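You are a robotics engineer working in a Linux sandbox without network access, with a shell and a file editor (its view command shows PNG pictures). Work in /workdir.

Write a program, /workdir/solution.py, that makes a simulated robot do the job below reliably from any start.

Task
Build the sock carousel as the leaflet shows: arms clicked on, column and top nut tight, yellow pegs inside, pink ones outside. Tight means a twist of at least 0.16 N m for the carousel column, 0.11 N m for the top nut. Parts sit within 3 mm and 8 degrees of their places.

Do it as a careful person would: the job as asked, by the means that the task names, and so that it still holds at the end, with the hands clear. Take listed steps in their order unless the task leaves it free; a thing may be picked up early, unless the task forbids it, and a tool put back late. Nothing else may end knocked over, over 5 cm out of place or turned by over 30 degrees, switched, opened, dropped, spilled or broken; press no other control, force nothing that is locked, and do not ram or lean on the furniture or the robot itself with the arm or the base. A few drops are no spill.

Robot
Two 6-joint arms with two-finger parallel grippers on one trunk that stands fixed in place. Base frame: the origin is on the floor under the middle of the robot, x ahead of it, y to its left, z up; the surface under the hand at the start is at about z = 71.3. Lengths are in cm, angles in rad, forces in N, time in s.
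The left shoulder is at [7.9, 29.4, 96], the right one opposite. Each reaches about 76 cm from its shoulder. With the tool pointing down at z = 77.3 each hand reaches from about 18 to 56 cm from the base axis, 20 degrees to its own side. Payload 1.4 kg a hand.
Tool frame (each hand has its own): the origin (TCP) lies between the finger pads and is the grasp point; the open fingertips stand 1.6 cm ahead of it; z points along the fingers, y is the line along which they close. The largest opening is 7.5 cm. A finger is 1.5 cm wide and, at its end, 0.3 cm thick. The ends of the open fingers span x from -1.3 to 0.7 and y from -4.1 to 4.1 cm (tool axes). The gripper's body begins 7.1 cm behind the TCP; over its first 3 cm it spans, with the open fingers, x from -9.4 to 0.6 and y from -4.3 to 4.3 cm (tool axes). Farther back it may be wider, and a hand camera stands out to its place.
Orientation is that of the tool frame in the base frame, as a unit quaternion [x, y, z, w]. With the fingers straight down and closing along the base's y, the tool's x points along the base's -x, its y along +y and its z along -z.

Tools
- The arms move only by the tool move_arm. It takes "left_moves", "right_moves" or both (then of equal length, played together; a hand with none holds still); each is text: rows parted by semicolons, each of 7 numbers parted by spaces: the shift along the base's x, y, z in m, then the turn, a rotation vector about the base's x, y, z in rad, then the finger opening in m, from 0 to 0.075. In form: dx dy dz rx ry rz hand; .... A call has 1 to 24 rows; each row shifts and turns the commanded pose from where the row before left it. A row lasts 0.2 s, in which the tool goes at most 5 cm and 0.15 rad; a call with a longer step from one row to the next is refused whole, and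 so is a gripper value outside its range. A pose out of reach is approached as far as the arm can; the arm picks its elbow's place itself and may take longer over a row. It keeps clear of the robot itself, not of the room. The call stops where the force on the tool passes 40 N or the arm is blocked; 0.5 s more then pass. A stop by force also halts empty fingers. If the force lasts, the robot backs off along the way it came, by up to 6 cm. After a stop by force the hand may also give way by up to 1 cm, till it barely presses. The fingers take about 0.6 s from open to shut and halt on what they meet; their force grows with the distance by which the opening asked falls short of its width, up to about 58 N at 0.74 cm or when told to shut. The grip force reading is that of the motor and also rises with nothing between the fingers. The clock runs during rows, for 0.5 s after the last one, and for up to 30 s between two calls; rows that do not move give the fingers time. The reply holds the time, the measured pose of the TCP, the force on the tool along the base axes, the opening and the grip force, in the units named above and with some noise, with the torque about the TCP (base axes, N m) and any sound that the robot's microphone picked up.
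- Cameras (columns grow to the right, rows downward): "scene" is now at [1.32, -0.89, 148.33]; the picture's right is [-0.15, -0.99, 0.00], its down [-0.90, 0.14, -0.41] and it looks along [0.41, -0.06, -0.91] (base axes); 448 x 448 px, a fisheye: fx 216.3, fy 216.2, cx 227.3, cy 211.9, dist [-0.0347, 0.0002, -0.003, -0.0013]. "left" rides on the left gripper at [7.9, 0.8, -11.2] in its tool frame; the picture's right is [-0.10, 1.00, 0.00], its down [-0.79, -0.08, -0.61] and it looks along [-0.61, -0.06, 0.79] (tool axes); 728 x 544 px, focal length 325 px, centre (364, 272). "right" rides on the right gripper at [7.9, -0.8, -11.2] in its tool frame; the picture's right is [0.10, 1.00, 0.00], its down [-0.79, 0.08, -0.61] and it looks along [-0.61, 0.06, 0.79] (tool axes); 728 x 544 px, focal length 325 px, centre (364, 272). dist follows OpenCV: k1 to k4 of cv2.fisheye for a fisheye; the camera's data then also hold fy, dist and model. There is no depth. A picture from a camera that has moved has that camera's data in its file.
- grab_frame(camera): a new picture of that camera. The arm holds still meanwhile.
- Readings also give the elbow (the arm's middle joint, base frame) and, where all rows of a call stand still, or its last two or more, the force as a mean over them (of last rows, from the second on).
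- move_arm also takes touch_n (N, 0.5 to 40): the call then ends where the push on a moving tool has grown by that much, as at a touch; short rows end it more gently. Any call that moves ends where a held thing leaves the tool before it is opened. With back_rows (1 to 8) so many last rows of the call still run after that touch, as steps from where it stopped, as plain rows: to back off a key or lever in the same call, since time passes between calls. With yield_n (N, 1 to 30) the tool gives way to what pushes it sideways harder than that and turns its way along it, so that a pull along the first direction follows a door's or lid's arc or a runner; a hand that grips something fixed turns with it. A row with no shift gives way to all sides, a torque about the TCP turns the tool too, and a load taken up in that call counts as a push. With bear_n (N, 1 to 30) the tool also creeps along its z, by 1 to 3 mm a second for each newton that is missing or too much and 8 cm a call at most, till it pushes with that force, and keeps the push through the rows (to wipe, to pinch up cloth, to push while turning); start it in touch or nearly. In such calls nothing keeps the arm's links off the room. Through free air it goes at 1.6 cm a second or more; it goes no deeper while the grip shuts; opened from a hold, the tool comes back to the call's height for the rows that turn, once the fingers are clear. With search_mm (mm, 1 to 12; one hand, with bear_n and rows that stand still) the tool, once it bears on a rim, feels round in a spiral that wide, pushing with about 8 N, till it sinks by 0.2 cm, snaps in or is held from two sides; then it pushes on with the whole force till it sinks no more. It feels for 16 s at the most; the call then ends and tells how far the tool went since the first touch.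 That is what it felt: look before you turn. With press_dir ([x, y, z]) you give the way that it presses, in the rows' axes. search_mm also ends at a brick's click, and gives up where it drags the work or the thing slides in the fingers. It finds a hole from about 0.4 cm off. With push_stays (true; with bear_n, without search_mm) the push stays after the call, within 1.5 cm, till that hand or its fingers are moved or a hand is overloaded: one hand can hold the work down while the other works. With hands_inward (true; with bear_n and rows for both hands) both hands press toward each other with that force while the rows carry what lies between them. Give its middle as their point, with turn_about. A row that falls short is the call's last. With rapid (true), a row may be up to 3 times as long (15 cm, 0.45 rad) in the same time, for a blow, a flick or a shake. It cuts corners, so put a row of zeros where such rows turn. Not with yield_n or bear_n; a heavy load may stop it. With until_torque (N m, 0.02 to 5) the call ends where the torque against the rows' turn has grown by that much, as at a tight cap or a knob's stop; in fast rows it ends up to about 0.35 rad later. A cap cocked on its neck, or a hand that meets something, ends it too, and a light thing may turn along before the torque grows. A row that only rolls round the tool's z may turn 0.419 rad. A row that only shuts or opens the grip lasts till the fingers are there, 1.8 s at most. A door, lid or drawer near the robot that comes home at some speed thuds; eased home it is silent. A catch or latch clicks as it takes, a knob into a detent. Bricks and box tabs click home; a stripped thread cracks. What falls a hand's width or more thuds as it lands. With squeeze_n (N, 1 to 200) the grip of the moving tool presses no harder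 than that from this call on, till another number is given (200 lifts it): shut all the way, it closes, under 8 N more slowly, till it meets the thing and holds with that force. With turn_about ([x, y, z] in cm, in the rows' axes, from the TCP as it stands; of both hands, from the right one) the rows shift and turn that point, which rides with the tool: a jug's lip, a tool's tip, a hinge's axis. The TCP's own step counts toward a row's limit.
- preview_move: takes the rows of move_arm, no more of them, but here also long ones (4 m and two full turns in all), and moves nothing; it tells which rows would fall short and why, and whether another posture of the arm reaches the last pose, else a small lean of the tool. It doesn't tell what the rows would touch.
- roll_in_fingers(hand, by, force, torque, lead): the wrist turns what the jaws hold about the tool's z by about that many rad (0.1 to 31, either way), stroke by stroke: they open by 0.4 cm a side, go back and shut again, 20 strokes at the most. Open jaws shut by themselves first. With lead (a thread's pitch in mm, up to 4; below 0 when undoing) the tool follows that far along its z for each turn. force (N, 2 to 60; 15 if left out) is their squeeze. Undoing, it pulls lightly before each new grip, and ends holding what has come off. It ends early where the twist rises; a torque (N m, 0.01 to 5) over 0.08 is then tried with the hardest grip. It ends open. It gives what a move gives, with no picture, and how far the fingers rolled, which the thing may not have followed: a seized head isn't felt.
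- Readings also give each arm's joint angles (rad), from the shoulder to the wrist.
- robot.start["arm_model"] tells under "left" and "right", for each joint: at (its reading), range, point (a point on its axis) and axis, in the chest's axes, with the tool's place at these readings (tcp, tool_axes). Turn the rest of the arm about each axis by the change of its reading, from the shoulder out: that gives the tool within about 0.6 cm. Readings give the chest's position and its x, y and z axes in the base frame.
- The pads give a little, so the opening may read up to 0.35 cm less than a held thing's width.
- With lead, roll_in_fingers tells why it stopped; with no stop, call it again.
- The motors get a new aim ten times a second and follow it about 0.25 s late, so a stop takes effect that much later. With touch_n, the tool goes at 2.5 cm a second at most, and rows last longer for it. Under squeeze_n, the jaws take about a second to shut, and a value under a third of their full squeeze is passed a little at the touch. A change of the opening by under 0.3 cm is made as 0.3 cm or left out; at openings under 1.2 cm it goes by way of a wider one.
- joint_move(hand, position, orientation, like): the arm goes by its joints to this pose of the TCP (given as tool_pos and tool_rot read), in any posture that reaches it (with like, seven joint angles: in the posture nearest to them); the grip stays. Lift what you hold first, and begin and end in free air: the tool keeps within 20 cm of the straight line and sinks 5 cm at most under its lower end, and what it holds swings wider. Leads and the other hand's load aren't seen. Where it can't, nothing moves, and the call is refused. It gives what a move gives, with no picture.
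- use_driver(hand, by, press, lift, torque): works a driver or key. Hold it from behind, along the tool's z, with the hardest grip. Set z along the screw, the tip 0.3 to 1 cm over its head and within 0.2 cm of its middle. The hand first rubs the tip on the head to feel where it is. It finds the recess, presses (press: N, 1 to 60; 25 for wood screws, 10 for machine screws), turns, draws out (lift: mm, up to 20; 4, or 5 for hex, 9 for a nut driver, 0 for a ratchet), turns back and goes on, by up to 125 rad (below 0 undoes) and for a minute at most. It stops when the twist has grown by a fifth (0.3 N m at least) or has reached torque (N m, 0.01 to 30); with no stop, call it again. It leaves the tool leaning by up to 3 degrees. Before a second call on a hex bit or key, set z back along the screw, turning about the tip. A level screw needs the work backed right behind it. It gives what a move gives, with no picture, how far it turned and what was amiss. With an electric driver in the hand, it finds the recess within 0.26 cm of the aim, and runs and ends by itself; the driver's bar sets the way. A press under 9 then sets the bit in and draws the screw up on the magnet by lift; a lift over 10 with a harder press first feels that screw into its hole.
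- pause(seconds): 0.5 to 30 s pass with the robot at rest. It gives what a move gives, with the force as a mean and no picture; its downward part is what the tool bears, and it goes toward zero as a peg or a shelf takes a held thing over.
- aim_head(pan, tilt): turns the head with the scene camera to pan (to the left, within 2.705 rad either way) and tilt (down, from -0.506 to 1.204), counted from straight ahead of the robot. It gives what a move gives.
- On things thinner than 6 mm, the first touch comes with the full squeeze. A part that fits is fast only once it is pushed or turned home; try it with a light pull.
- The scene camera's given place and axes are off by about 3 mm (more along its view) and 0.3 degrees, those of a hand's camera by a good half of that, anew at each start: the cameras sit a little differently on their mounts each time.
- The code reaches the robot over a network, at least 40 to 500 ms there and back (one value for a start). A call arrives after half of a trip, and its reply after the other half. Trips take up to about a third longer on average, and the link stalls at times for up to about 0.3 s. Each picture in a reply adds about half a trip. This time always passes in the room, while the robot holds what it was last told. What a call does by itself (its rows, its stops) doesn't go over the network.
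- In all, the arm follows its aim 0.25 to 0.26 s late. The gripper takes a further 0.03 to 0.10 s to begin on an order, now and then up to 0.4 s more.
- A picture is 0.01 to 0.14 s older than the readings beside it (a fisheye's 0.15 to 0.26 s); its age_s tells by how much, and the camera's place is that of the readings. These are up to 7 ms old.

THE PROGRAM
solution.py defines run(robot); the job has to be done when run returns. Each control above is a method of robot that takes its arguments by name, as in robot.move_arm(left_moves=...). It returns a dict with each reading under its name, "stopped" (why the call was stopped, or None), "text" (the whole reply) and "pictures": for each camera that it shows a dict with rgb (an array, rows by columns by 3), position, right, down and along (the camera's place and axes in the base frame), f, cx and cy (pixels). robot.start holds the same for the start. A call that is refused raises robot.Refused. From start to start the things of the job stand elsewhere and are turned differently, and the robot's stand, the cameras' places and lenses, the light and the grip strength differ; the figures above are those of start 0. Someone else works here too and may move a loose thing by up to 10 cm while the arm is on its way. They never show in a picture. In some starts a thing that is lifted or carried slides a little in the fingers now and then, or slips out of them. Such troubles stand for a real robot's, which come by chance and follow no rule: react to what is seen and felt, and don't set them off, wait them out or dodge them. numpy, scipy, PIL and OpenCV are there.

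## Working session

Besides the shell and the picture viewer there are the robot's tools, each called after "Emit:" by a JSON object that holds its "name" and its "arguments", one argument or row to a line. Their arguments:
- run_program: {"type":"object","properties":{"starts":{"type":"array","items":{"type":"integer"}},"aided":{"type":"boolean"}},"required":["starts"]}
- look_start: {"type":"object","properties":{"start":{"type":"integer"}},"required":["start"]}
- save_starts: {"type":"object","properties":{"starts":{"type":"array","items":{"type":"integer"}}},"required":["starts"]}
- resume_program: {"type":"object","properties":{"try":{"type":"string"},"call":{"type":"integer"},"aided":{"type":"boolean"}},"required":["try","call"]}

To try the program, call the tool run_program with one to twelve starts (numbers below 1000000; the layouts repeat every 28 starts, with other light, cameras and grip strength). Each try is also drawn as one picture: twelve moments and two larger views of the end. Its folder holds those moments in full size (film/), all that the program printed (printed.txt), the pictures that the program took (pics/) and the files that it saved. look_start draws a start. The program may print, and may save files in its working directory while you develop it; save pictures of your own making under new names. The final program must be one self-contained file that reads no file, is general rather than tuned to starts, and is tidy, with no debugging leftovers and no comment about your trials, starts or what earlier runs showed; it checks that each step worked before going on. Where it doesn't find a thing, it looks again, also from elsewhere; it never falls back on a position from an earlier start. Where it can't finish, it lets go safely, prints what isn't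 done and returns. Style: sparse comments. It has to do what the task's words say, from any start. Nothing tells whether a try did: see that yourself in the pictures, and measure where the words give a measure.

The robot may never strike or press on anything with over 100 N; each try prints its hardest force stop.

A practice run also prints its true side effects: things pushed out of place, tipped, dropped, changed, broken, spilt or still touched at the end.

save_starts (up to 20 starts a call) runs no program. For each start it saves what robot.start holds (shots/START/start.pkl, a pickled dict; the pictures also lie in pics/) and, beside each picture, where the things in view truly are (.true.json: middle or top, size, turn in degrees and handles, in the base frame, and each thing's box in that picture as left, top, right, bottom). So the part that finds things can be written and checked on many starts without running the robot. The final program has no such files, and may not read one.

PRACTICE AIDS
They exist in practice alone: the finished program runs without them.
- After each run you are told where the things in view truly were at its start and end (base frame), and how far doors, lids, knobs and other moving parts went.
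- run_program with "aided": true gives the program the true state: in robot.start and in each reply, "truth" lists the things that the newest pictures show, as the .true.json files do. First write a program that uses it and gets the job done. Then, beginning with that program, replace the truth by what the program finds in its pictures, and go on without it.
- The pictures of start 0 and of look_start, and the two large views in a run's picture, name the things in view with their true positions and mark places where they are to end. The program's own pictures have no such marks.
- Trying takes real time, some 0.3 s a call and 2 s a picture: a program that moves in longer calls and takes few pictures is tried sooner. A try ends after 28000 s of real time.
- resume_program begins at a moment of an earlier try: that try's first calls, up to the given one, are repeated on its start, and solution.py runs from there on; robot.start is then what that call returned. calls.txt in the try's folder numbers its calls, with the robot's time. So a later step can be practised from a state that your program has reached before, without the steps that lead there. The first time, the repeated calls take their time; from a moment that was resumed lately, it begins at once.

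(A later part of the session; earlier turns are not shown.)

```bash
cd /workdir; cat dev/src/a_geom.py dev/src/b_shapes.py
```

```text
"""Builds the sock carousel: column, hub, four arms, top nut, yellow pegs inside, pink pegs outside.

Lengths are in cm and angles in rad. A pose is a 4 x 4 matrix in the base frame.
"""
import copy
from dataclasses import dataclass, field

import cv2
import numpy as np
from scipy.spatial.transform import Rotation

PI = np.pi
X, Y, Z = np.eye(3)
TABLE = 74.0


# ---------------------------------------------------------------- geometry

def spin(vector):
    vector = np.asarray(vector, float)
    return Rotation.from_rotvec(vector.reshape(-1, 3)).as_matrix().reshape(vector.shape[:-1] + (3, 3))


def angles(matrix):
    return Rotation.from_matrix(matrix.reshape(-1, 3, 3)).as_rotvec().reshape(matrix.shape[:-1])


def pose(at=(0, 0, 0), turn=(0, 0, 0)):
    at, turn = np.broadcast_arrays(np.asarray(at, float), np.asarray(turn, float))
    out = np.zeros(at.shape[:-1] + (4, 4))
    out[..., :3, :3], out[..., :3, 3], out[..., 3, 3] = spin(turn), at, 1
    return out


def about(axis, angle):
    return pose(turn=np.multiply.outer(angle, axis))


def inverse(frame):
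    return np.linalg.inv(frame)


def carry(frame, points):
    return points @ np.swapaxes(frame[..., :3, :3], -1, -2) + frame[..., None, :3, 3]


def point(frame, local):
    return frame[..., :3, :3] @ np.asarray(local, float) + frame[..., :3, 3]


def nudge(frame, step):
    """Shifts a pose and turns it about its own origin, both along the base axes."""
    step = np.asarray(step, float)
    out = pose(frame[..., :3, 3] + step[..., :3], step[..., 3:])
    out[..., :3, :3] = out[..., :3, :3] @ frame[..., :3, :3]
    return out


def shifted(frame, shift):
    return pose(shift) @ frame


def gap(frame, origin):
    """The step that nudges origin into frame."""
    turn = frame[..., :3, :3] @ np.swapaxes(origin[..., :3, :3], -1, -2)
    return np.concatenate([frame[..., :3, 3] - origin[..., :3, 3], angles(turn)], -1)


def length(vector):
    return np.linalg.norm(vector, axis=-1)


def unit(vector):
    return vector / (length(vector)[..., None] + 1e-12)


def skew(vector):
    return np.swapaxes(np.cross(vector[..., None, :], np.eye(3)), -1, -2)


def lever(arm):
    """Takes a step about one point to the same step about the point that lies arm away."""
    out = np.tile(np.eye(6), arm.shape[:-1] + (1, 1))
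    out[..., :3, 3:] = -skew(arm)
    return out


def both(rotation):
    out = np.zeros(rotation.shape[:-2] + (6, 6))
    out[..., :3, :3] = out[..., 3:, 3:] = rotation
    return out


def heading(vector):
    return np.arctan2(vector[..., 1], vector[..., 0])


def wrap(angle, period=2 * PI):
    return (angle + period / 2) % period - period / 2


def outward(angle):
    return np.stack([np.cos(angle), np.sin(angle), np.zeros_like(angle)], -1)


# ---------------------------------------------------------------- the parts

def ring(radius, z, sides=32):
    return radius * outward(np.arange(sides) * 2 * PI / sides) + z * Z


def oblong(half_x, half_y, z, x=0.0, y=0.0):
    return np.array([[x + a * half_x, y + b * half_y, z] for a, b in ((1, -1), (1, 1), (-1, 1), (-1, -1))])


class Shape:
    """Convex solids, each lofted through level outlines, with the edges that a picture can show."""

    def __init__(self):
        self.solids, self.planes, self.holes, self.edge_list = [], [], [], []

    def solid(self, *levels, creases=(), outline=True):
        levels = np.array(levels)
        following = np.roll(levels, -1, 1)
        sides = unit(np.cross(following[:-1] - levels[:-1], levels[1:] - levels[:-1]))
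        top = np.tile(Z, (1, levels.shape[1], 1))
        faces = np.concatenate([-top, sides, top])
        for i, k in np.ndindex(levels.shape[:2]):
            if outline or i in creases:
                self.edge_list.append((levels[i, k], following[i, k], faces[i, k], faces[i + 1, k], i in creases))
            if outline and i + 1 < len(levels):
                self.edge_list.append((levels[i, k], levels[i + 1, k], sides[i, k - 1], sides[i, k], False))
        self.solids.append(levels.reshape(-1, 3))
        self.planes.append((np.vstack([sides.reshape(-1, 3), -Z, Z]),
                            np.r_[(sides * levels[:-1]).sum(2).ravel(), -levels[0, 0, 2], levels[-1, 0, 2]]))
        return self.finish()

    def hole(self, rim, facing=Z):
        self.holes.append((rim, facing))
        self.edge_list += [(a, b, facing, facing, True) for a, b in zip(rim, np.roll(rim, -1, 0))]
        return self.finish()

    def add(self, other, frame):
        turn, at = frame[:3, :3], frame[:3, 3]
        self.solids += [carry(frame, solid) for solid in other.solids]
        self.planes += [(normals @ turn.T, offsets + normals @ turn.T @ at) for normals, offsets in other.planes]
        self.edge_list += [(turn @ a + at, turn @ b + at, turn @ face_a, turn @ face_b, crease)
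                           for a, b, face_a, face_b, crease in other.edge_list]
        return self.finish()

    def finish(self):
        self.start, self.end, self.face_a, self.face_b, self.crease = map(np.array, zip(*self.edge_list))
        self.corners = np.vstack(self.solids)
        self.middle = (self.corners.min(0) + self.corners.max(0)) / 2
        self.radius = length(self.corners - self.middle).max()
        return self

    def hides(self, points, eye, margin=-0.01):
        hidden = np.zeros(len(points), bool)
        for normals, offsets in self.planes:
            slope = (eye - points) @ normals.T + 1e-12
            reach = (offsets + margin - points @ normals.T) / slope
            hidden |= np.where(slope < 0, reach, 0).max(1) < np.where(slope > 0, reach, 1).min(1)
        return hidden

    def edges(self, eye, step):
        """Points on the edges seen from eye, with the edges' directions."""
        sight = eye - (self.start + self.end) / 2
        a, b = (sight * self.face_a).sum(1) > 0, (sight * self.face_b).sum(1) > 0
        shown = np.flatnonzero((a != b) | (self.crease & a & b))
        span = self.end[shown] - self.start[shown]
        count = np.maximum(1, np.round(length(span) / step - 1)).astype(int)
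        index = np.repeat(np.arange(len(shown)), count)
        share = (np.arange(len(index)) - (np.cumsum(count) - count)[index] + 1) / (count[index] + 1)
        points = self.start[shown][index] + span[index] * share[:, None]
        free = ~self.hides(points, eye)
        return points[free], unit(span)[index][free], np.minimum(1, length(span) / count / step)[index][free]

    def on_table(self, frame):
        return shifted(frame, (TABLE - carry(frame, self.corners)[:, 2].min()) * Z)


FOOT_TOP, STUD_TOP = 2.2, 3.6
COLLAR_TOP, SPINDLE_TOP, COLUMN_TOP = 8.5, 10.75, 11.9
HUB_TOP, PIN_TOP, PIN_RADIUS = 1.13, 2.1, 1.95
ARM_TOP, ARM_END, PIN_HOLE = 1.0, 4.9, -4.03
PEG_HOLES = {'yellow': -0.03, 'pink': 3.67}
PEG_NECK, PEG_TOP = 4.1, 5.3
NUT_TOP = 2.0


def foot_shape():
    return (Shape().solid(ring(6.6, 0, 64), ring(6.6, 1.18, 64), ring(6.4, 1.38, 64), ring(2, FOOT_TOP, 64))
            .solid(ring(0.38, FOOT_TOP, 12), ring(0.38, STUD_TOP - 0.1, 12), ring(0.28, STUD_TOP, 12)))


def column_shape():
    return (Shape().solid(ring(1.69, 0), ring(1.69, 0.4), ring(1.32, 0.93))
            .solid(ring(1.32, 0.93), ring(1.32, 7.8))
            .solid(ring(1.32, 7.8), ring(1.61, 8.05), ring(1.61, COLLAR_TOP))
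            .solid(ring(0.5, COLLAR_TOP, 16), ring(0.5, SPINDLE_TOP - 0.2, 16), ring(0.33, SPINDLE_TOP, 16))
            .solid(ring(0.28, SPINDLE_TOP, 12), ring(0.28, COLUMN_TOP, 12)))


def pins_shape(shape, shown):
    for x, y, _ in ring(PIN_RADIUS, 0, 4):
        shape.solid(oblong(0.38, 0.38, HUB_TOP, x, y), oblong(0.38, 0.38, PIN_TOP - 0.1, x, y),
                    oblong(0.28, 0.28, PIN_TOP, x, y), creases=[0, 1] * shown, outline=shown)
    return shape


def disc_shape():
    return (Shape().solid(ring(2.9, 0, 48), ring(2.9, HUB_TOP, 48), creases=[1])
            .hole(ring(0.5, HUB_TOP, 16)).hole(ring(0.5, 0, 16), -Z))


def arm_shape():
    shape = Shape().solid(oblong(ARM_END, 0.9, 0), oblong(ARM_END, 0.9, ARM_TOP), creases=[1], outline=False)
    shape.hole(oblong(0.42, 0.42, ARM_TOP, PIN_HOLE))
    for x in PEG_HOLES.values():
        shape.hole(oblong(0.64, 0.44, ARM_TOP, x))
    return shape


def nut_shape():
    return (Shape().solid(ring(2.6, 0, 48), ring(2.6, 0.28, 48), creases=[1])
            .solid(ring(1.3, 0.28), ring(1.3, NUT_TOP), creases=[0]))


def peg_shape():
    return (Shape().solid(oblong(0.3, 0.37, 0), oblong(0.59, 0.38, 0.66), oblong(0.59, 0.38, PEG_NECK))
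            .solid(oblong(0.92, 0.62, PEG_NECK), oblong(0.99, 0.69, PEG_NECK + 0.07),
                   oblong(0.99, 0.69, PEG_TOP - 0.07), oblong(0.92, 0.62, PEG_TOP)))


@dataclass(eq=False)
class Kind:
    """rests: the ways it lies on a table, each with the yaws to try and a handicap; fold: its symmetry about z."""
    name: str
    colour: str
    count: int
    shape: Shape
    fold: int
    rests: list

    def like(self, frame, model):
        """The same pose, turned by the part's symmetry to lie nearest to model."""
        local = frame[:3, :3].T @ model[:3, :3]
        angle = np.arctan2(local[1, 0] - local[0, 1], local[0, 0] + local[1, 1])
        return frame @ about(Z, angle - wrap(angle, 2 * PI / self.fold) if self.fold else angle)


def yaws(count, span):
    return np.arange(count) * span / count


UPRIGHT, FLIPPED = np.eye(4), about(X, PI)
PEG_RESTS = [(UPRIGHT, yaws(12, PI), 0), (about(X, PI / 2 - 0.07), yaws(24, 2 * PI), 0.04),
             (about(Y, PI / 2 - 0.115), yaws(24, 2 * PI), 0.06)]
FOOT = Kind('foot', 'teal', 1, foot_shape(), 0, [(UPRIGHT, [0], 0)])
COLUMN = Kind('column', 'white', 1, column_shape(), 0,
              [(about(Y, PI / 2 + 0.01), yaws(36, 2 * PI), 0), (UPRIGHT, [0], 0)])
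HUB = Kind('hub', 'teal', 1, pins_shape(disc_shape(), False), 0, [(UPRIGHT, [0], 0)])
DISC, PINS = disc_shape(), pins_shape(Shape(), True)
ARM = Kind('arm', 'white', 4, arm_shape(), 1, [(UPRIGHT, yaws(48, 2 * PI), 0)])
NUT = Kind('nut', 'teal', 1, nut_shape(), 0, [(UPRIGHT, [0], 0)])
PEGS = {colour: Kind(colour + ' peg', colour, 4, peg_shape(), 2, PEG_RESTS) for colour in PEG_HOLES}
BLOCK = Kind('peg block', 'wood', 1, Shape().solid(oblong(4.5, 9, 0), oblong(4.5, 9, 2.4), creases=[1]), 2,
             [(UPRIGHT, yaws(30, PI), 0)])
KINDS = [FOOT, COLUMN, HUB, ARM, NUT, *PEGS.values(), BLOCK]
```

```bash
cd /workdir; cat dev/src/f_hand.py
```

```text
# ---------------------------------------------------------------- moving a hand

WIDE = 7.5
FRICTION = np.array([0.0075, 0.019, 0.011, 0.0095, 0.0125, 0.0125])
STIFFNESS = np.array([70, 70, 60, 10, 10, 10])
PLAY = np.array([0.003, 0.003, 0.002, 0.002, 0.003, 0.003])
SCATTER = np.array([0.0018, 0.004, 0.0035, 0.003, 0.002, 0.0015])
JOINT_SETS = np.array(list(np.ndindex((2,) * 6)))[1:]


def jacobian(joints):
    """How each joint moves the tool, in cm and rad."""
    frames = chain(joints)
    axes = np.stack([frame[..., :3, :3] @ axis for frame, axis in zip(frames, AXES)], -2)
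    arms = np.stack([frames[-1][..., :3, 3] - frame[..., :3, 3] for frame in frames[:-1]], -2)
    return np.swapaxes(np.concatenate([np.cross(axes, arms), axes], -1), -1, -2)


def bend(joints, force):
    """The lead with which the soft joints make the tool press with this force."""
    return np.asarray(force) / 100 @ jacobian(joints)[..., :3, :] / STIFFNESS


@dataclass
class Load:
    """A part in the fingers; seat is its pose in the tool frame."""
    kind: Kind
    seat: np.ndarray
    width: float

    @property
    def points(self):
        return carry(self.seat, cloud(self.kind.shape, 0.8))


class Hand(Linkage):
    """One arm in motion. Its joints stop short of their aim, so the aim runs ahead by a lead for each direction."""

    def __init__(self, robot, name):
        super().__init__(name, robot.start)
        self.robot, self.told, self.anchored, self.heard = robot, WIDE, False, ''
        self.reading, self.gears = np.zeros(6), np.zeros(6)
        self.note(robot.start)
        self.aim, self.load = self.reading, None
        self.leads = np.array([-FRICTION, FRICTION])

    def note(self, reply):
        self.reply = reply
        self.heard += str(reply.get('heard') or '')
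        self.read(self.from_reading(reply[self.name + '_joint angles']), read_pose(reply, self.name))
        self.width = reply[self.name + '_gripper_width']
        self.force = np.array(reply.get(self.name + '_mean force', reply[self.name + '_wrist_force']))
        self.torque = np.array(reply[self.name + '_torque'])
        return reply

    def read(self, joints, tool):
        """Joins the rounded readings of the joints and of the tool, and follows the play in the gears."""
        scale = np.array([1 / 0.006] * 3 + [1 / 0.0006] * 3)
        rows = np.vstack([jacobian(joints) * scale[:, None], np.eye(6) / 0.0006])
        joints = joints + np.linalg.lstsq(rows, np.r_[gap(tool, self.read_tool(joints)) * scale, np.zeros(6)], None)[0]
        self.gears, self.reading = (self.gears + (joints - self.reading) / PLAY).clip(-1, 1), joints

    @property
    def joints(self):
        return self.reading + self.errors[24:] * self.gears

    @property
    def here(self):
        return self.tool(self.joints)

    def look(self):
        shot = self.robot.grab_frame(camera=self.name)['pictures'][self.name]
        self.read(self.reading, camera_pose(shot) @ inverse(self.mount))
        return self.develop(shot)

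    def develop(self, shot):
        camera = self.here @ self.lens()
        grey = shot['rgb'][470:530, 280:460].reshape(-1, 3).mean(0)
        picture = Picture(shot['rgb'], camera, shot['f'], (shot['cx'] - 0.5, shot['cy'] - 0.5), grey)
        picture.view = View(self, self.reading, self.gears, camera)
        picture.cover_hand(self.here, self.width)
        return picture

    def send(self, aims, opening=None, **options):
        """Plays the aims as rows; tells whether all of them ran."""
        self.told = self.told if opening is None else min(opening, WIDE)
        stops = np.vstack([self.aim, aims])
        tools = self.read_tool(stops)
        steps = gap(tools[1:], tools[:-1])
        counts = np.maximum(length(steps[:, :3]) / 4.5, length(steps[:, 3:]) / 0.14)
        counts = (counts / (3 if options.get('rapid') else 1)).astype(int) + 1
        aims = np.vstack([np.linspace(a, b, count + 1)[1:] for a, b, count in zip(stops, stops[1:], counts)])
        for first in range(0, len(aims), 24):
            batch = np.vstack([self.aim, aims[first:first + 24]])
            tools = self.read_tool(batch)
            rows = gap(tools[1:], tools[:-1]) * [0.01, 0.01, 0.01, 1, 1, 1]
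            text = '; '.join(' '.join('%.6f' % value for value in (*row, self.told / 100)) for row in rows)
            self.aim = batch[-1]
            if self.note(self.robot.move_arm(**{self.name + '_moves': text}, **options))['stopped']:
                self.aim, self.anchored = self.reading, False
                return False
        return True

    def lead_along(self, path, slack=0.0015):
        aims, aim, at = [], self.joints + (self.aim - self.joints).clip(*self.leads), self.joints
        for stop in path:
            moves = np.abs(stop - at) > slack
            aim = np.where(moves, stop + np.where(stop > at, self.leads[1], self.leads[0]), aim)
            at = np.where(moves, stop, at)
            aims.append(aim)
        return np.array(aims)

    def follow(self, path, push=0.0, opening=None, **options):
        """Takes the tool along a path of joints, pressing down with push; the fingers move first."""
        aims = np.clip(self.lead_along(path) + bend(path, -push * Z), self.low, self.high)
        if opening is not None and abs(min(opening, WIDE) - self.told) > 0.05:
            aims = np.vstack([self.aim, aims])
        return self.send(aims, opening, **options)

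    def paced(self, start, end, pace):
        tools = self.read_tool(np.linspace(start, end, 9))
        steps = gap(tools[1:], tools[:-1])
        count = 8 * max(length(steps[:, :3]).max() / pace, length(steps[:, 3:]).max() / (0.03 * pace + 0.005))
        return np.linspace(start, end, int(count) + 2)[1:]

    def swing(self, *stops, pace=4.0, **options):
        stops = [self.joints, *stops]
        return self.follow(np.vstack([self.paced(a, b, pace) for a, b in zip(stops, stops[1:])]), **options)

    def line(self, target, pace):
        """Joints that take the tool straight toward target, as far as the arm reaches."""
        start = self.tool(self.joints)
        step = gap(target, start)
        count = int(max(length(step[:3]) / pace, length(step[3:]) / 0.12)) + 1
        path = self.joints_for(nudge(start, np.outer(np.arange(count + 1) / count, step)))
        path = path[np.cumprod(self.leeway(path) > -0.02) > 0]
        return path[1:] if len(path) > 1 else self.joints[None]

    def slide(self, target, pace=1.5, **options):
        return self.follow(self.line(target, pace), **options)

    def stay(self, rows, opening=None, **options):
        return self.send(np.tile(self.aim, (rows, 1)), opening, **options)

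    def step_to(self, goal, least=0.0015):
        """A short step in free air, from which the leads are learnt. No aim stays where its joint is about to slip."""
        start = self.joints
        way, moved = (goal > start).astype(int), np.flatnonzero(np.abs(goal - start) > least)
        aims = self.lead_along(np.vstack([self.paced(start, goal, 0.8), goal, goal]), least)
        rest = goal + (aims[-1] - goal).clip(*(self.leads + np.outer([0.4, -0.4], FRICTION)))
        if not self.send(np.vstack([aims, rest]).clip(self.low, self.high)):
            raise Trouble('the %s hand has met something' % self.name)
        self.leads[way[moved], moved] += 0.6 * (goal - self.joints)[moved]
        self.leads = self.leads.clip(np.outer([-2, 0], FRICTION) - 0.008, np.outer([0, 2], FRICTION) + 0.008)

    def settle(self, target, within=0.1, tries=4):
        goal = self.line(target, 2.0)[-1]
        for _ in range(tries):
            miss = gap(self.tool(goal), self.here)
            if length(miss[:3]) + 4 * length(miss[3:]) > within + 0.02:
                self.step_to(goal)

    def slopes(self, tip):
        """How each joint moves a frame that rides on the tool."""
        return lever(self.here[:3, :3] @ tip[:3, 3]) @ both(self.base(self.errors)[:3, :3]) @ jacobian(self.joints)

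    def miss(self, tip, rim, hover, slack):
        """How far tip is from hovering over rim so that the shoulder alone lowers it in, in units of slack."""
        way = self.slopes(tip)[:3, 1] / self.slopes(tip)[2, 1]
        weight = both(rim[:3, :3]).T / np.array(slack)[:, None]
        weight[:2, 2] -= weight[:2, :2] @ way[:2]
        return weight @ gap(shifted(rim, hover * way), self.here @ tip), weight @ self.slopes(tip)

    def trim(self, *aim, tries=4):
        """Takes out the miss with those joints that do it most exactly."""
        for _ in range(tries):
            miss, slopes = self.miss(*aim)
            if length(miss) < 0.8:
                break
            steps = np.linalg.pinv(slopes * JOINT_SETS[:, None]) @ miss
            left = ((steps @ slopes.T - miss) ** 2).sum(1) + JOINT_SETS @ (length(slopes.T) * SCATTER) ** 2
            self.step_to(self.joints + steps[left.argmin()], 1e-4)

    def dip(self, tip, depth):
        """Lowers tip by the shoulder alone."""
        self.follow(self.joints - np.outer([0.5, 1, 1], depth / self.slopes(tip)[2, 1] * np.eye(6)[1]))

    def points(self, opening=0.0):
        return hand_points(max(self.width, opening), self.load and self.load.points)

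    def check_load(self):
        if not -0.5 < self.width - self.load.width < 0.35:
            raise Trouble('the %s is not held properly' % self.load.kind.name)

    def anchor(self):
        """Makes the aim known again after the robot has moved it by itself."""
        tool = self.read_tool(self.reading)
        self.aim, self.anchored = self.reading, True
        self.note(self.robot.joint_move(hand=self.name, position=list(tool[:3, 3]), like=list(self.to_reading(self.aim)),
                                        orientation=list(Rotation.from_matrix(tool[:3, :3]).as_quat())))
```

```bash
cd /workdir; cat dev/src/h_build.py
```

```text
# ---------------------------------------------------------------- the carousel

HUB_SEAT, NUT_SEAT = FOOT_TOP + COLLAR_TOP, FOOT_TOP + SPINDLE_TOP
ARM_SLOTS = about(Z, yaws(4, 2 * PI)) @ pose([PIN_RADIUS - PIN_HOLE, 0, HUB_TOP])
SAG = 0.065


@dataclass
class Fitting:
    """slots: where the parts of a kind belong, on the foot or on the hub. lip: the part's point that leads in.
    entry: its way from the first touch to the seat. slack: how far it may miss then. rest: where it is let go."""
    slots: np.ndarray
    lip: tuple
    entry: float
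    slack: tuple
    rest: float


ROUND_SLACK = (0.08, 0.08, 0.3, 0.04, 0.04, 1)
FITTINGS = {COLUMN: Fitting(pose([FOOT_TOP * Z]), (0, 0, 0), STUD_TOP - FOOT_TOP, ROUND_SLACK, 0.4),
            HUB: Fitting(pose([HUB_SEAT * Z]), (0, 0, 0), COLUMN_TOP - COLLAR_TOP, ROUND_SLACK, 0),
            ARM: Fitting(ARM_SLOTS, (PIN_HOLE, 0, 0), PIN_TOP - HUB_TOP, (0.055, 0.07, 0.3, 0.04, 0.04, 0.06), 0),
            NUT: Fitting(pose([NUT_SEAT * Z]), (0, 0, 0), COLUMN_TOP - SPINDLE_TOP, ROUND_SLACK, 0.4),
            **{kind: Fitting(ARM_SLOTS @ pose([PEG_HOLES[colour], 0, ARM_TOP - PEG_NECK]), (0, 0, 0), PEG_NECK,
                             (0.15, 0.04, 0.3, 0.05, 0.06, 0.06), 0.4) for colour, kind in PEGS.items()}}
ON_HUB = (ARM, *PEGS.values())


class Carousel:
    """What has been built. filled lists kinds with their slots' numbers; the hub spins and rocks on its spindle."""

    def __init__(self, place):
        self.frame, self.filled = pose([*place[:2], TABLE]), []
        self.spun = np.eye(4)
        self.update()

    def update(self):
        self.stem, self.rotor = Shape().add(FOOT.shape, UPRIGHT), Shape().add(DISC, UPRIGHT).add(PINS, UPRIGHT)
        for kind, index in self.filled:
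            if kind in (COLUMN, ARM, NUT):
                (self.rotor if kind is ARM else self.stem).add(kind.shape, FITTINGS[kind].slots[index])

    def count(self, kind):
        return sum(other is kind for other, _ in self.filled)

    @property
    def hub(self):
        return self.frame @ pose(HUB_SEAT * Z) @ self.spun

    def slot(self, kind, index):
        return (self.hub if kind in ON_HUB else self.frame) @ FITTINGS[kind].slots[index]

    def pegs(self):
        return [(kind.shape, self.slot(kind, index)) for kind, index in self.filled if kind in PEGS.values()]

    def bodies(self):
        return [(self.stem, self.frame)] + [(self.rotor, self.hub)] * self.count(HUB) + self.pegs()

    def rockings(self):
        """The hub as it was, level, and sagging to its heavy side."""
        level = about(Z, heading(self.spun[:3, 0]))
        heavy = sum((ARM_SLOTS[index, :3, 0] for kind, index in self.filled if kind is ARM), np.zeros(3))
        sagging = level @ pose(1.6 * SAG * Z, SAG * np.cross(Z, unit(heavy)))
        return [self.spun, level] + [sagging] * bool(length(heavy) > 0.5)

    def locate(self, picture, turn=0.0):
        """Finds the foot and the hub, which may have spun by turn; gives both fits."""
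        prior = stiffness([0.4, 0.4, 0.12, 0.006, 0.006, 0.01])
        stem = fit([picture.covered(self.bodies()[1:], 0.15)], self.stem, self.frame, prior, reaches=(8, 6, 4, 3, 2, 2))
        self.frame = pose([*stem.frame[:2, 3], TABLE])
        if not self.count(HUB):
            return stem, None
        seat, scene = stem.frame @ pose(HUB_SEAT * Z), picture.covered([(self.stem, stem.frame)], -0.02)
        turns = np.arange(-int(turn / 0.025), int(turn / 0.025) + 1) * 0.025
        trials = [(agreement(scene, self.rotor, seat @ about(Z, angle) @ rocking, 3) - 0.05 * min(abs(angle), 0.5),
                   seat @ about(Z, angle) @ rocking) for rocking in self.rockings()[:3 if turn else 1] for angle in turns]
        scene = scene.covered([(shape, seat @ self.spun @ inverse(self.hub) @ frame) for shape, frame in self.pegs()]
                              * (turn < 0.3), 0.1)
        prior = stiffness([0.1, 0.1, 0.1, 0.03, 0.03, 0.04 if turn else 0.012])
        rotor = max((fit([scene], self.rotor, frame, prior, nudge(frame, np.r_[seat[:3, 3] - frame[:3, 3], 0, 0, 0]),
                         (4, 3, 2, 2)) for _, frame in sorted(trials, key=lambda trial: -trial[0])[:4]),
                    key=lambda result: result.met)
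        self.spun = inverse(seat) @ rotor.frame
        return stem, rotor

    def sight(self, picture, kind, index, turn=0.0):
        """A slot's pose as this picture has it."""
        stem, rotor = self.locate(picture, turn)
        LAST[:] = stem, rotor
        slot = FITTINGS[kind].slots[index]
        if kind not in PEGS.values():
            return (rotor if kind is ARM else stem).frame @ slot
        scene = picture.covered([(self.stem, stem.frame)] + self.pegs(), 0.1)
        arm = fit([scene], ARM.shape, rotor.frame @ ARM_SLOTS[index], stiffness([0.1] * 3 + [0.02] * 3), reaches=(3, 2, 2))
        return arm.frame @ inverse(ARM_SLOTS[index]) @ slot


LAST = []


# ---------------------------------------------------------------- building

def regard_load(hand, picture):
    """Finds how the part sits in the fingers; it can slide and swivel between the pads."""
    load, pads = hand.load, hand.here @ pose(0.7 * Z)
    shape, centre = load.kind.shape, hand.here @ load.seat

    def fit_from(start):
        arm = lever(pads[:3, 3] - start[:3, 3])
        prior = arm.T @ stiffness([0.2, 0.06, 0.15, 0.02, 0.06, 0.02], pads[:3, :3]) @ arm
        return fit([picture], shape, start, prior, reaches=(7, 5, 4, 3, 2, 2))
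    result = fit_from(centre)
    if result.met < 0.7:
        slips = [pads @ pose([0.3 * (x - 3), 0, 0.3 * (z - 3)], 0.1 * (turn - 3) * Y) @ inverse(pads) @ centre
                 for x, z, turn in np.ndindex(7, 7, 7)]
        slips.sort(key=lambda frame: -agreement(picture, shape, frame, 4))
        other = max(map(fit_from, slips[:5]), key=lambda option: option.met)
        result = other if other.met > result.met + 0.1 else result
    load.seat = inverse(hand.here) @ result.frame
    picture.cover(shape, result.frame, 0.1)
    return result


PECKS = [(0, 0), (0, 0), (1, 0), (-1, 0), (0, 0.7), (0, -0.7), (2, 0), (-2, 0), (1, 1), (-1, -1), (1, -1), (-1, 1),
         (3, 0), (-3, 0)]
TWISTS = {COLUMN: 0.42, NUT: 0.34}
KNOBS = {COLUMN: 7.5, NUT: 2.15}


class Builder(Workplace):
    def confirm(self, picture, part):
        """The part's pose as this picture has it, or None if it is not where the map has it."""
        others = [(other.kind.shape, other.frame) for other in self.map.parts
                  if other is not part and length(other.middle - part.middle) < 15]
        scene = picture.covered([body for body in others if body[0].hides(
            carry(inverse(body[1]), carry(part.frame, part.kind.shape.corners)), point(inverse(body[1]), picture.eye)).any()], 0.05)
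        sighting = judge(scene, part.kind, part.frame, 0, 0.25)
        inside = coverage(scene, part.kind, sighting.fit.frame)[1]
        trace('confirm', part.kind.name, sighting.fit.met, sighting.fit.count, inside, gap(sighting.frame, part.frame))
        return sighting.frame if sighting.fit.met > 0.45 and inside > 0.65 else None

    def pick(self, move):
        hand, part, grip, width = move.hand, move.part, move.grip.frames[0], move.grip.widths[0]
        self.travel(hand, hand.joints_for(move.source @ grip @ pose(-6 * Z)), width + 1.9)
        picture = self.scan(hand)
        picture.camera = hand.here @ hand.lens()
        frame = self.confirm(picture, part) if part in self.map.parts else None
        if frame is None or not self.map.agrees(part, move.source, 0.4):
            part.merit *= 0.8
            raise Trouble('the %s is not where it was' % part.kind.name)
        tool = part.kind.like(frame, move.source) @ grip
        hand.settle(tool @ pose(-2.4 * Z), 0.25, 3)
        hand.slide(tool, 0.8)
        hand.settle(tool, 0.25, 1)
        trace('pick miss', gap(tool, hand.here))
        hand.stay(1, 0, squeeze_n=200)
        self.map.parts.remove(part)
        step = gap(inverse(hand.here) @ tool, UPRIGHT) * [1, 0, 1, 0, 1, 0]
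        hand.load = Load(part.kind, pose(step[:3], step[3:]) @ inverse(grip), width)
        hand.check_load()
        hand.slide(shifted(hand.here, 4 * Z))
        hand.check_load()

    def let_go(self, hand, way):
        hand.stay(2, hand.load.width + 1.2)
        hand.load = None
        hand.slide(shifted(hand.here, 1.5 * unit(way)), 0.8)
        hand.slide(shifted(hand.here, way - 1.5 * unit(way)))

    def set_down(self, move):
        hand, kind = move.hand, move.part.kind
        self.travel(hand, hand.joints_for(shifted(move.target, 3 * Z) @ inverse(hand.load.seat)))
        regard_load(hand, hand.look())
        tool = move.target @ inverse(hand.load.seat)
        hand.settle(shifted(tool, 0.7 * Z), 0.15, 3)
        hand.slide(shifted(tool, -0.15 * Z), 0.4)
        frame = shifted(move.target, ((hand.here @ hand.load.seat)[:3, 3] - move.target[:3, 3]) * (X + Y))
        self.map.parts.append(Part(kind, frame, 0.7, rest=frame))
        self.let_go(hand, -6 * hand.here[:3, 2] if abs(move.grip.leans[0]) > 1 else 5 * Z)
        self.scan(hand)

    def aim_load(self, hand, index, turn=0.0):
        """Looks at the load and the carousel; gives the pose of the load's slot."""
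        hand.check_load()
        picture, kind = hand.look(), hand.load.kind
        held = regard_load(hand, picture)
        slot = self.carousel.sight(picture, kind, index, turn)
        debug(hand, picture, held, *LAST)
        return kind.like(slot, held.frame)

    def enter(self, hand, index):
        """Lines the load up over its slot and dips it past the rim, a little to the side if it has met the rim."""
        load, fitting = hand.load, FITTINGS[hand.load.kind]
        lip, turn = pose(fitting.lip), 0.2
        for along, across in PECKS:
            for look in range(4):
                slot = self.aim_load(hand, index, turn * (look == 0))
                rim, tip = shifted(slot, fitting.entry * Z) @ lip, load.seat @ lip
                sight = unit((rim[:3, 3] - point(hand.here, hand.lens()[:3, 3])) * (X + Y))
                aim = tip, shifted(rim, 0.07 * (along * sight + across * np.cross(Z, sight))), 0.45, fitting.slack
                miss = hand.miss(*aim)[0]
                trace('   miss', miss)
                if look and length(miss) < 0.8 + 0.25 * look:
                    break
                if length(miss) > 4:
                    hand.settle(shifted(rim, 0.55 * Z) @ inverse(tip), 0.3, 2)
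                hand.trim(*aim)
            hand.dip(tip, (hand.here @ tip)[2, 3] - rim[2, 3] + 0.85)
            sunk = rim[2, 3] - (hand.here @ tip)[2, 3]
            trace('dip', sunk, hand.force, near(hand.robot, load.kind.name.split()[-1], rim[:3, 3], 5))
            if sunk > 0.4:
                return slot
            hand.slide(shifted(hand.here, 0.8 * Z), 0.5)
        raise Trouble('the %s does not go in' % load.kind.name)

    def click(self, hand, tool):
        """Presses harder and harder until the snap is heard."""
        joints = np.tile(hand.joints_for(tool), (2, 1))
        for push in (6, 12, 17, 22, 27, 32):
            if 'snap' in hand.heard or not hand.follow(joints, push):
                break
            trace('push', push, hand.force, hand.heard)
        hand.follow(joints)
        return 'snap' in hand.heard

    def mount(self, move):
        hand, kind = move.hand, move.part.kind
        fitting, carousel = FITTINGS[kind], self.carousel
        self.travel(hand, hand.joints_for(shifted(move.target, (fitting.entry - fitting.rest + 1.8) * Z) @ inverse(hand.load.seat)))
        hand.heard = ''
        slot = self.enter(hand, move.index)
        tool = shifted(slot, fitting.rest * Z) @ inverse(hand.load.seat)
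        if kind is ARM and not self.click(hand, tool):
            raise Trouble('the arm does not click')
        if kind is not ARM:
            hand.slide(tool, 0.6, push=2)
            trace('seated', gap(hand.here, tool), hand.force, near(hand.robot, kind.name.split()[-1], slot[:3, 3], 5))
        self.let_go(hand, 4.5 * Z)
        carousel.filled.append((kind, move.index))
        carousel.update()
        picture = hand.look()
        LAST[:] = carousel.locate(picture, PI / 4 if kind is HUB else 0.4)
        debug(hand, picture, None, *LAST)

    def screw(self, kind):
        """Turns the part down stroke by stroke with a light grip, then tightens it with a firm one."""
        carousel, width = self.carousel, GRIPS[kind].widths[0]
        hand = min(self.hands, key=lambda other: length(other.shoulder[:3, 3] - carousel.frame[:3, 3]))
        centre = carousel.slot(kind, 0)[:3, 3] + KNOBS[kind] * Z

        def stroke(first, last, rise=0.0):
            facing = heading(centre - hand.shoulder[:3, 3])
            return hand.joints_for(tool_pose(centre + rise * Z, facing) @ about(Z, np.linspace(first, last, 15)))
        self.travel(hand, stroke(-1.8, -1.8, 6)[0], width + 2.8)
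        stem = carousel.locate(hand.look(), 0.2)[0]
        centre = stem.frame[:3, 3] + centre - carousel.frame[:3, 3] + (carousel.frame[:3, 3] + (centre[2] - TABLE) * Z - centre)
        hand.settle(hand.tool(stroke(-1.8, -1.8, 2.5)[0]), 0.2, 2)
        for count in range(20):
            hand.slide(hand.tool(stroke(-1.8, -1.8, 0.3)[0]))
            hand.stay(1, 0, squeeze_n=15)
            ran = hand.follow(stroke(-1.8, 1.8, 0.2)[1:], 2, rapid=True, until_torque=0.2)
            trace('stroke', ran, hand.joints[5], hand.torque, hand.force, hand.width, hand.here[:3, 3] - centre, hand.reply['stopped'],
                  tr(hand.robot, kind.name.split()[-1], 'hub')[-2:])
            seated = not ran or hand.torque[2] > 0.2
            if not hand.anchored:
                hand.anchor()
            hand.stay(1, width + 2.8)
            hand.follow(stroke(hand.joints[5], -1.8, 0.3), rapid=True)
            if seated:
                break
        hand.settle(hand.tool(stroke(-1.8, -1.8, 0.1)[0]), 0.2, 2)
        hand.stay(1, 0, squeeze_n=200)
        for roll in -1.8 + 0.015 * np.arange(1, 30):
            hand.follow(stroke(roll, roll, 0.1)[:2], 8)
            trace('tighten', roll, hand.joints[5], hand.torque, hand.force, tr(hand.robot, kind.name.split()[-1], 'hub', 'foot'), hand.heard)
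            if hand.torque[2] > TWISTS[kind]:
                break
        hand.follow(stroke(roll, roll, 0.1)[:2])
        hand.stay(2, width + 2.8)
        hand.slide(shifted(hand.here, 6 * Z))

    def add(self, kind):
        move = self.choose(kind)
        trace('move', kind.name, move.cost, move.hand.name, move.grip.leans, move.grip.costs, move.final, move.part.middle)
        self.pick(move)
        (self.mount if move.final else self.set_down)(move)

    def choose(self, kind):
        fitting, carousel = FITTINGS[kind], self.carousel
        free = [index for index in range(kind.count) if (kind, index) not in carousel.filled]
        goals = np.array([variants(kind, shifted(carousel.slot(kind, index), fitting.rest * Z)) for index in free])
        flat = goals.reshape(-1, 4, 4)
        moves = [self.plan(part, flat, GRIPS[kind], False) for part in self.map.of(kind)]
        if min((move.cost for move in moves if move), default=9) > DETOUR + 2:
            moves += [self.plan(part, flat, GRIPS[kind], True) for part in self.map.of(kind)[:1]]
        move = min((move for move in moves if move), key=lambda move: move.cost)
        move.index = free[length(goals[:, 0, :3, 3] - move.target[:3, 3]).argmin()]
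        return move
```

```bash
cd /workdir; cat dev/src/c_vision.py
```

```text
# ---------------------------------------------------------------- pictures

def finger_shape(side):
    def level(back, front, thickness, z):
        return oblong((front - back) / 2, thickness / 2, z, (front + back) / 2, side * thickness / 2)
    return (Shape().solid(level(-2.2, 0.6, 0.6, 0), level(-0.7, 0.45, 0.3, 1.6))
            .solid(level(-4.0, 0.65, 1.3, -2), level(-2.2, 0.6, 0.6, 0))
            .solid(level(-6.3, 0.7, 2.6, -4), level(-4.0, 0.65, 1.3, -2))
            .solid(level(-10, 0.7, 2.6, -8), level(-10, 0.7, 2.6, -5.3), level(-6.3, 0.7, 2.6, -4)))


FINGERS = {side: finger_shape(side) for side in (-1, 1)}
PALM = Shape().solid(oblong(5.5, 5, -12, -4.8), oblong(5.5, 5, -5.7, -4.8))


def camera_pose(shot):
    frame = pose(shot['position'])
    u, _, v = np.linalg.svd(np.array([shot['right'], shot['down'], shot['along']]).T)
    frame[:3, :3] = u @ v
    return frame


def grow(mask, pixels):
    size = 2 * abs(int(pixels)) + 1
    kernel = cv2.getStructuringElement(cv2.MORPH_ELLIPSE, (size, size))
    return (cv2.dilate if pixels > 0 else cv2.erode)(mask.astype(np.uint8), kernel) > 0


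class Picture:
    """A pinhole picture with its colour masks. free tells where none of the covers is in the way."""

    def __init__(self, rgb, camera, focal, centre, grey):
        self.rgb, self.camera, self.focal, self.centre = rgb.astype(np.float32), camera, focal, np.array(centre)
        self.size = np.array(rgb.shape[1::-1])
        smooth = cv2.GaussianBlur(self.rgb, (0, 0), 0.8) * (grey.mean() / grey) + 3
        red, blue = np.log(smooth[..., 0] / smooth[..., 1]), np.log(smooth[..., 2] / smooth[..., 1])
        light = smooth.mean(2)
        table = (red < -0.1) & (red > -0.33) & (blue > 0.03)
        self.light = np.median(light[table]) if table.mean() > 0.02 else 2 * grey.mean()
        self.masks = {'table': table, 'teal': red < -0.42, 'pink': (red > 0.17) & (blue > 0.02),
                      'yellow': (blue < -0.3) & (blue + 2.2 * red < -0.2),
                      'wood': (red > 0.12) & (blue < -0.18) & (blue + 2.2 * red > -0.2),
                      'white': (np.abs(red) < 0.085) & (np.abs(blue) < 0.09) & (light > 0.8 * self.light)}
        self.free = np.ones(table.shape, bool)
        self.covers, self.view = [], None

    @property
    def eye(self):
        return self.camera[:3, 3]

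    def project(self, points):
        local = (points - self.eye) @ self.camera[:3, :3]
        return local[..., :2] / np.maximum(local[..., 2:], 0.5) * self.focal + self.centre

    def depth(self, points):
        return (points - self.eye) @ self.camera[:3, 2]

    def cast(self, pixel, height):
        ray = self.camera[:3, :3] @ np.r_[(pixel - self.centre) / self.focal, 1]
        return self.eye + ray * (height - self.eye[2]) / min(ray[2], -1e-3)

    def shows(self, points, skip=None):
        pixels = self.project(points)
        shown = ((pixels >= 4) & (pixels < self.size - 4)).all(-1) & (self.depth(points) > 2)
        doubtful = np.flatnonzero(shown)[~self.free[tuple(pixels[shown].astype(int).T[::-1])]]
        for shape, frame, margin in self.covers:
            if len(doubtful) and shape is not skip:
                back = inverse(frame)
                shown[doubtful] &= ~shape.hides(carry(back, points[doubtful]), point(back, self.eye), margin)
        return shown

    def draw(self, shape, frame, corner=(0, 0), size=None, scale=1.0, holes=False):
        """The outline of a shape, filled, in a window of the picture."""
        mask = np.zeros(tuple(self.size if size is None else size)[::-1], np.uint8)

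        def fill(points, value):
            pixels = (self.project(carry(frame, points)) - corner + 0.5) * scale - 0.5
            cv2.fillConvexPoly(mask, cv2.convexHull(np.int32(pixels.clip(-5000, 5000) * 16)), value, cv2.LINE_8, 4)
        for solid in shape.solids:
            fill(solid, 1)
        for rim, facing in shape.holes if holes else ():
            if (self.eye - point(frame, rim[0])) @ frame[:3, :3] @ facing > 0:
                fill(rim, 0)
        return mask > 0

    def window(self, shape, frame, margin):
        pixels = self.project(carry(frame, shape.corners)).clip(-300, self.size + 300)
        corner = np.floor(pixels.min(0) - margin).astype(int)
        return corner, np.ceil(pixels.max(0) + margin).astype(int) - corner

    def cover(self, shape, frame, margin):
        self.covers.append((shape, frame, margin))
        self.free &= ~grow(self.draw(shape, frame), 1.5 + abs(margin) * self.focal / 10)

    def covered(self, bodies, margin):
        twin = copy.copy(self)
        twin.free, twin.covers = self.free.copy(), list(self.covers)
        for shape, frame in bodies:
            twin.cover(shape, frame, margin)
        return twin

    def cover_hand(self, tool, opening):
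        self.cover(PALM, tool, 0.2)
        for side, finger in FINGERS.items():
            self.cover(finger, tool @ pose(side * opening / 2 * Y), 0.13)


def crop(image, corner, size):
    return cv2.warpAffine(image.astype(np.float32), np.float32([[1, 0, -corner[0]], [0, 1, -corner[1]]]),
                          (int(size[0]), int(size[1])), flags=cv2.INTER_NEAREST)


def find_edges(picture, pixels, normals, reach):
    """Distance along each normal to the nearest strong edge, and its strength."""
    steps = np.arange(-reach - 2, reach + 2.01, 0.5)
    along = np.c_[-normals[:, 1], normals[:, 0]]
    profile = 0
    for side in (-1, 0, 1):
        at = np.float32(pixels[:, None] + steps[:, None] * normals[:, None] + side * along[:, None])
        profile = profile + cv2.remap(picture.rgb, at[..., 0], at[..., 1], cv2.INTER_LINEAR) / 3
    rise, steps = length(profile[:, 4:] - profile[:, :-4]) * 95 / picture.light, steps[2:-2]
    peak = np.zeros_like(rise)
    peak[:, 1:-1] = (rise[:, 1:-1] >= rise[:, :-2]) & (rise[:, 1:-1] > rise[:, 2:])
    best = (rise * peak * np.exp(-0.8 * (steps / reach) ** 2)).argmax(1).clip(1, len(steps) - 2)
    rows = np.arange(len(best))
    a, b, c = (rise[rows, best + k] for k in (-1, 0, 1))
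    return steps[best] + (0.25 * (a - c) / np.minimum(a - 2 * b + c, -1e-6)).clip(-0.5, 0.5), b * peak[rows, best]


def edge_rows(picture, shape, frame, reach):
    """For each visible edge point: its miss in pixels, how a nudge of the shape moves it, strength and share."""
    eye = point(inverse(frame), picture.eye)
    points, directions, share = shape.edges(eye, 4 * length(eye - shape.middle) / picture.focal)
    points, directions = carry(frame, points), directions @ frame[:3, :3].T
    keep = picture.shows(points, shape)
    if keep.sum() < 6:
        return np.zeros(0), np.zeros((0, 6)), np.zeros(0), np.zeros(0)
    points, directions = points[keep], directions[keep]
    pixels = picture.project(points)
    along = unit(picture.project(points + 1e-3 * directions) - pixels)
    normals = np.c_[-along[:, 1], along[:, 0]]
    miss, strength = find_edges(picture, pixels, normals, reach)
    slope = np.c_[normals * picture.focal, -(normals * (pixels - picture.centre)).sum(1)]
    slope = slope / picture.depth(points)[:, None] @ picture.camera[:3, :3].T
    return miss, np.c_[slope, np.cross(points - frame[:3, 3], slope)], strength, share[keep]


def stiffness(spread, axes=np.eye(3)):
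    return both(axes) @ np.diag(1.0 / np.square(spread)) @ both(axes).T


@dataclass
class Fit:
    """frame with the information and pull of the edges about it, and the share of edges that were met."""
    frame: np.ndarray
    information: np.ndarray
    pull: np.ndarray
    met: float
    count: float


def fit(pictures, shape, start, prior, centre=None, reaches=(5, 4, 3, 2, 2)):
    """Moves a shape from start until its edges lie on those of the pictures; prior holds it to centre."""
    frame, centre = start, start if centre is None else centre
    for reach in reaches:
        miss, rows, strength, share = map(np.concatenate, zip(*(edge_rows(p, shape, frame, reach) for p in pictures)))
        step, rest = np.zeros(6), miss
        for _ in range(4):
            weight = share * np.minimum(strength / 25, 1) ** 2 / (1 + (3 * rest / reach) ** 2) ** 2
            information, pull = rows.T @ (rows * weight[:, None]), rows.T @ (weight * miss)
            step = np.linalg.solve(information + prior, pull + prior @ gap(centre, frame))
            rest = miss - rows @ step
        frame = nudge(frame, step)
    met = (share * (np.abs(rest) < 0.9) * np.minimum(strength / 15, 1)).sum() / (share.sum() + 1)
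    return Fit(frame, information, pull - information @ step, met, share.sum())


def agreement(picture, shape, frame, reach):
    """How well the shape's edges, as they stand, lie on edges of the picture."""
    miss, _, strength, share = edge_rows(picture, shape, frame, reach)
    return (share * np.tanh(strength / 15) * np.exp(-2 * (miss / reach) ** 2)).sum() / (share.sum() + 10)


def coverage(picture, kind, frame):
    """Shares of the outline that are in view and of the right colour, and of its border that is so too or is table."""
    if picture.depth(carry(frame, kind.shape.corners)).min() < 2:
        return 0, 0, 0, 0
    corner, size = picture.window(kind.shape, frame, 8)
    body = picture.draw(kind.shape, frame, corner, size)
    core = grow(picture.draw(kind.shape, frame, corner, size, holes=True), -1)
    border = grow(body, 5) & ~grow(body, 2)
    free, colour, table = (crop(m, corner, size) > 0
                           for m in (picture.free, picture.masks[kind.colour], picture.masks['table']))

    def share(mask, region):
        return (mask & region).sum() / (region.sum() + 1e-3)
    return share(free, body), share(colour, core & free), share(colour, border & free), share(table, border & free)


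def match_outline(picture, kind, frames, evidence, reach):
    """Slides each pose's outline over the evidence; gives the best score and shift in pixels for each."""
    middle = picture.project(point(frames[0], kind.shape.middle))
    extent = max(np.abs(picture.project(carry(frame, kind.shape.corners)) - middle).max() for frame in frames[::2])
    scale = min(1.0, 30 / extent)
    half, reach = int(extent * scale) + 5, int(reach * scale) + 2
    corner = middle + 0.5 - (half + reach) / scale
    warp = np.float32([[scale, 0, (0.5 - corner[0]) * scale - 0.5], [0, scale, (0.5 - corner[1]) * scale - 0.5]])
    patch = cv2.warpAffine(evidence, warp, (2 * (half + reach),) * 2)
    found = []
    for frame in frames:
        body = picture.draw(kind.shape, frame, corner + reach / scale, (2 * half, 2 * half), scale, holes=True)
        border = grow(body, 3) & ~body
        template = np.float32(body / (body.sum() + 1) - border / (border.sum() + 1))
        _, score, _, best = cv2.minMaxLoc(cv2.matchTemplate(patch, template, cv2.TM_CCORR))
        found.append((score, (np.array(best) - reach) / scale))
    return found


@dataclass
class Sighting:
    kind: Kind
    frame: np.ndarray
    fit: Fit
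    score: float
    seen: float
    part: 'Part' = None


def lying_at(kind, rest, yaw, place):
    frame = kind.shape.on_table(about(Z, yaw) @ rest)
    return shifted(frame, (place - point(frame, kind.shape.middle)) * (X + Y))


def guesses(picture, kind, evidence, pixel, reach, area):
    for rest, turns, handicap in kind.rests:
        height = point(kind.shape.on_table(rest), kind.shape.middle)[2]
        place = picture.cast(pixel, height)
        if not kind.shape.radius + 1 < picture.depth(place) < 150:
            continue
        first = lying_at(kind, rest, 0, place)
        if not 0.3 < area / (picture.draw(kind.shape, first).sum() + 1) < 6:
            continue
        frames = pose(place) @ about(Z, np.array(turns)) @ pose(-place) @ first
        found = match_outline(picture, kind, frames, evidence, reach)
        order = np.argsort([-score for score, _ in found])
        picks = list(order[:1])
        if kind in (ARM, COLUMN) and len(turns) > 1:
            picks.append((order[0] + len(turns) // 2) % len(turns))
        for k in picks:
            if found[k][0] > 0.35:
                yield lying_at(kind, rest, turns[k], picture.cast(pixel + found[k][1], height)), handicap


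def judge(picture, kind, guess, handicap, slack):
    result = fit([picture], kind.shape, guess, stiffness([1, 1, 0.03 + slack, *[0.005 + slack / 12] * 2, 0.3]))
    seen, inside, outside, table = coverage(picture, kind, result.frame)
    score = (inside - outside + result.met) / 2 - handicap - max(0, 0.25 - table) * 2 - max(0, 0.7 - seen)
    score -= 0.03 * ((result.frame[2, 3] - guess[2, 3]) / (0.1 + slack)) ** 2
    middle = point(result.frame, kind.shape.middle)
    place = picture.cast(picture.project(middle), point(guess, kind.shape.middle)[2])
    frame = about(Z, gap(result.frame, guess)[5]) @ guess
    return Sighting(kind, shifted(frame, place - point(frame, kind.shape.middle)), result, score, seen)


def detect(picture, room, slack, kinds=KINDS):
    """The parts that rest on the table in a picture whose camera is known to within slack."""
    sightings = []
    for colour in dict.fromkeys(kind.colour for kind in kinds):
        mask = picture.masks[colour] & picture.free
        if colour == 'white':
            mask &= ~picture.draw(room.leaflet, room.frame)
        mask = grow(grow(grow(mask, 1), -2), 1)
        evidence = np.float32(mask) + 0.45 * (~picture.free | picture.masks['pink'] | picture.masks['yellow']) * ~mask
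        evidence = cv2.GaussianBlur(np.float32(evidence), (0, 0), 0.7)
        for _ in range(3):
            count, labels, boxes, centres = cv2.connectedComponentsWithStats(np.uint8(mask))
            for k in range(1, count):
                area, blob = boxes[k, 4], labels == k
                if area < 50 or not room.holds(picture.cast(centres[k], TABLE + 1), -1.5 - 2 * slack):
                    continue
                options = [judge(picture, kind, guess, handicap, slack) for kind in kinds if kind.colour == colour
                           for guess, handicap in guesses(picture, kind, evidence, centres[k],
                                                          boxes[k, 2:4].max() / 2, area)]
                best = max(options, key=lambda option: option.score, default=None)
                if best and best.score > 0.5 and room.holds(best.frame[:3, 3], -0.5 - 2 * slack):
                    sightings.append(best)
                    taken = grow(picture.draw(best.kind.shape, best.fit.frame), 3)
                    evidence[taken] = np.minimum(evidence[taken], 0.3)
                    blob &= taken
                mask &= ~blob
            mask = grow(grow(mask, -2), 2)
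    return sightings


# ---------------------------------------------------------------- the room

def plan_view(shot, scale=6):
    """The fisheye's picture as a pinhole would take it that looks straight down."""
    fisheye = camera_pose(shot)
    eye = fisheye[:3, 3]
    xs, ys = np.meshgrid(np.arange(125, -5, -1 / scale), np.arange(70, -100, -1 / scale), indexing='ij')
    local = (np.dstack([xs, ys, np.full_like(xs, TABLE)]) - eye) @ fisheye[:3, :3]
    off_axis = np.arctan2(length(local[..., :2]), local[..., 2])
    bent = off_axis * (1 + sum(k * off_axis ** (2 * i + 2) for i, k in enumerate(shot['dist'])))
    at = np.float32(unit(local[..., :2]) * bent[..., None] * [shot['f'], shot['fy']]
                    + [shot['cx'] - 0.5, shot['cy'] - 0.5])
    rgb = cv2.remap(shot['rgb'], at[..., 0], at[..., 1], cv2.INTER_CUBIC)
    camera = pose(eye)
    camera[:3, :3] = np.array([-Y, -X, -Z]).T
    colours = shot['rgb'].reshape(-1, 3).astype(float)
    grey = np.median(colours[colours.mean(1) > np.percentile(colours.mean(1), 70)], 0)
    return Picture(rgb, camera, scale * (eye[2] - TABLE), ((70 - eye[1]) * scale, (125 - eye[0]) * scale), grey)


def largest(mask):
    count, labels, boxes, _ = cv2.connectedComponentsWithStats(np.uint8(mask))
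    if count < 2:
        raise Trouble('the table and the leaflet are not in view')
    return labels == 1 + boxes[1:, 4].argmax()


class Room:
    """The table and the leaflet. frame lies at the leaflet's front edge, with x toward the wall behind it."""

    def __init__(self, plan):
        def on_table(mask):
            rows, columns = np.nonzero(mask[::2, ::2])
            rays = np.c_[(2 * np.c_[columns, rows] - plan.centre) / plan.focal, np.ones(len(rows))]
            return plan.eye + rays @ plan.camera[:3, :3].T * (plan.eye[2] - TABLE)
        blue = cv2.blur(np.float32(plan.masks['table'] | plan.masks['teal']), (9, 9)) > 0.5
        top = largest(grow(grow(blue, -5), 5))
        points = on_table(top)
        middle, sides, turn = cv2.minAreaRect(np.float32(points[:, :2]))
        angle = wrap(np.radians(turn) + PI / 2 * (sides[0] > sides[1]), PI)
        self.frame = pose([*middle, TABLE], angle * Z)
        paper = largest(grow(grow(grow(plan.masks['white'], 3) & ~top & self.inside(plan, top), -15), 12))
        sheet = carry(inverse(self.frame), on_table(paper))
        front = np.percentile(sheet[:, 0], 1) - 0.2
        edge = sheet[np.abs(sheet[:, 0] - front - 2.5) < 0.5, 1]
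        self.frame = self.frame @ pose([front, (edge.min() + edge.max()) / 2, 0])
        self.half = (edge.max() - edge.min()) / 2
        local = carry(inverse(self.frame), points)
        self.low, self.high = np.percentile(local[:, :2], 0.1, 0), np.percentile(local[:, :2], 99.9, 0)
        self.leaflet = Shape().solid(oblong(10, self.half, 0, 10), oblong(0.3, self.half, 26.5, 19.6))

    @staticmethod
    def inside(plan, top):
        hull = np.zeros(top.shape, np.uint8)
        cv2.fillConvexPoly(hull, cv2.convexHull(cv2.findNonZero(np.uint8(top))), 1)
        return hull > 0

    def holds(self, points, margin):
        """Whether these places lie on the open table, at least margin from its rim and from the leaflet."""
        local = (points - self.frame[:3, 3]) @ self.frame[:3, :2]
        within = ((local > self.low + margin) & (local < self.high - margin)).all(-1)
        return within & ((local[..., 0] < -margin) | (np.abs(local[..., 1]) > self.half + margin))


class Trouble(Exception):
    pass
```

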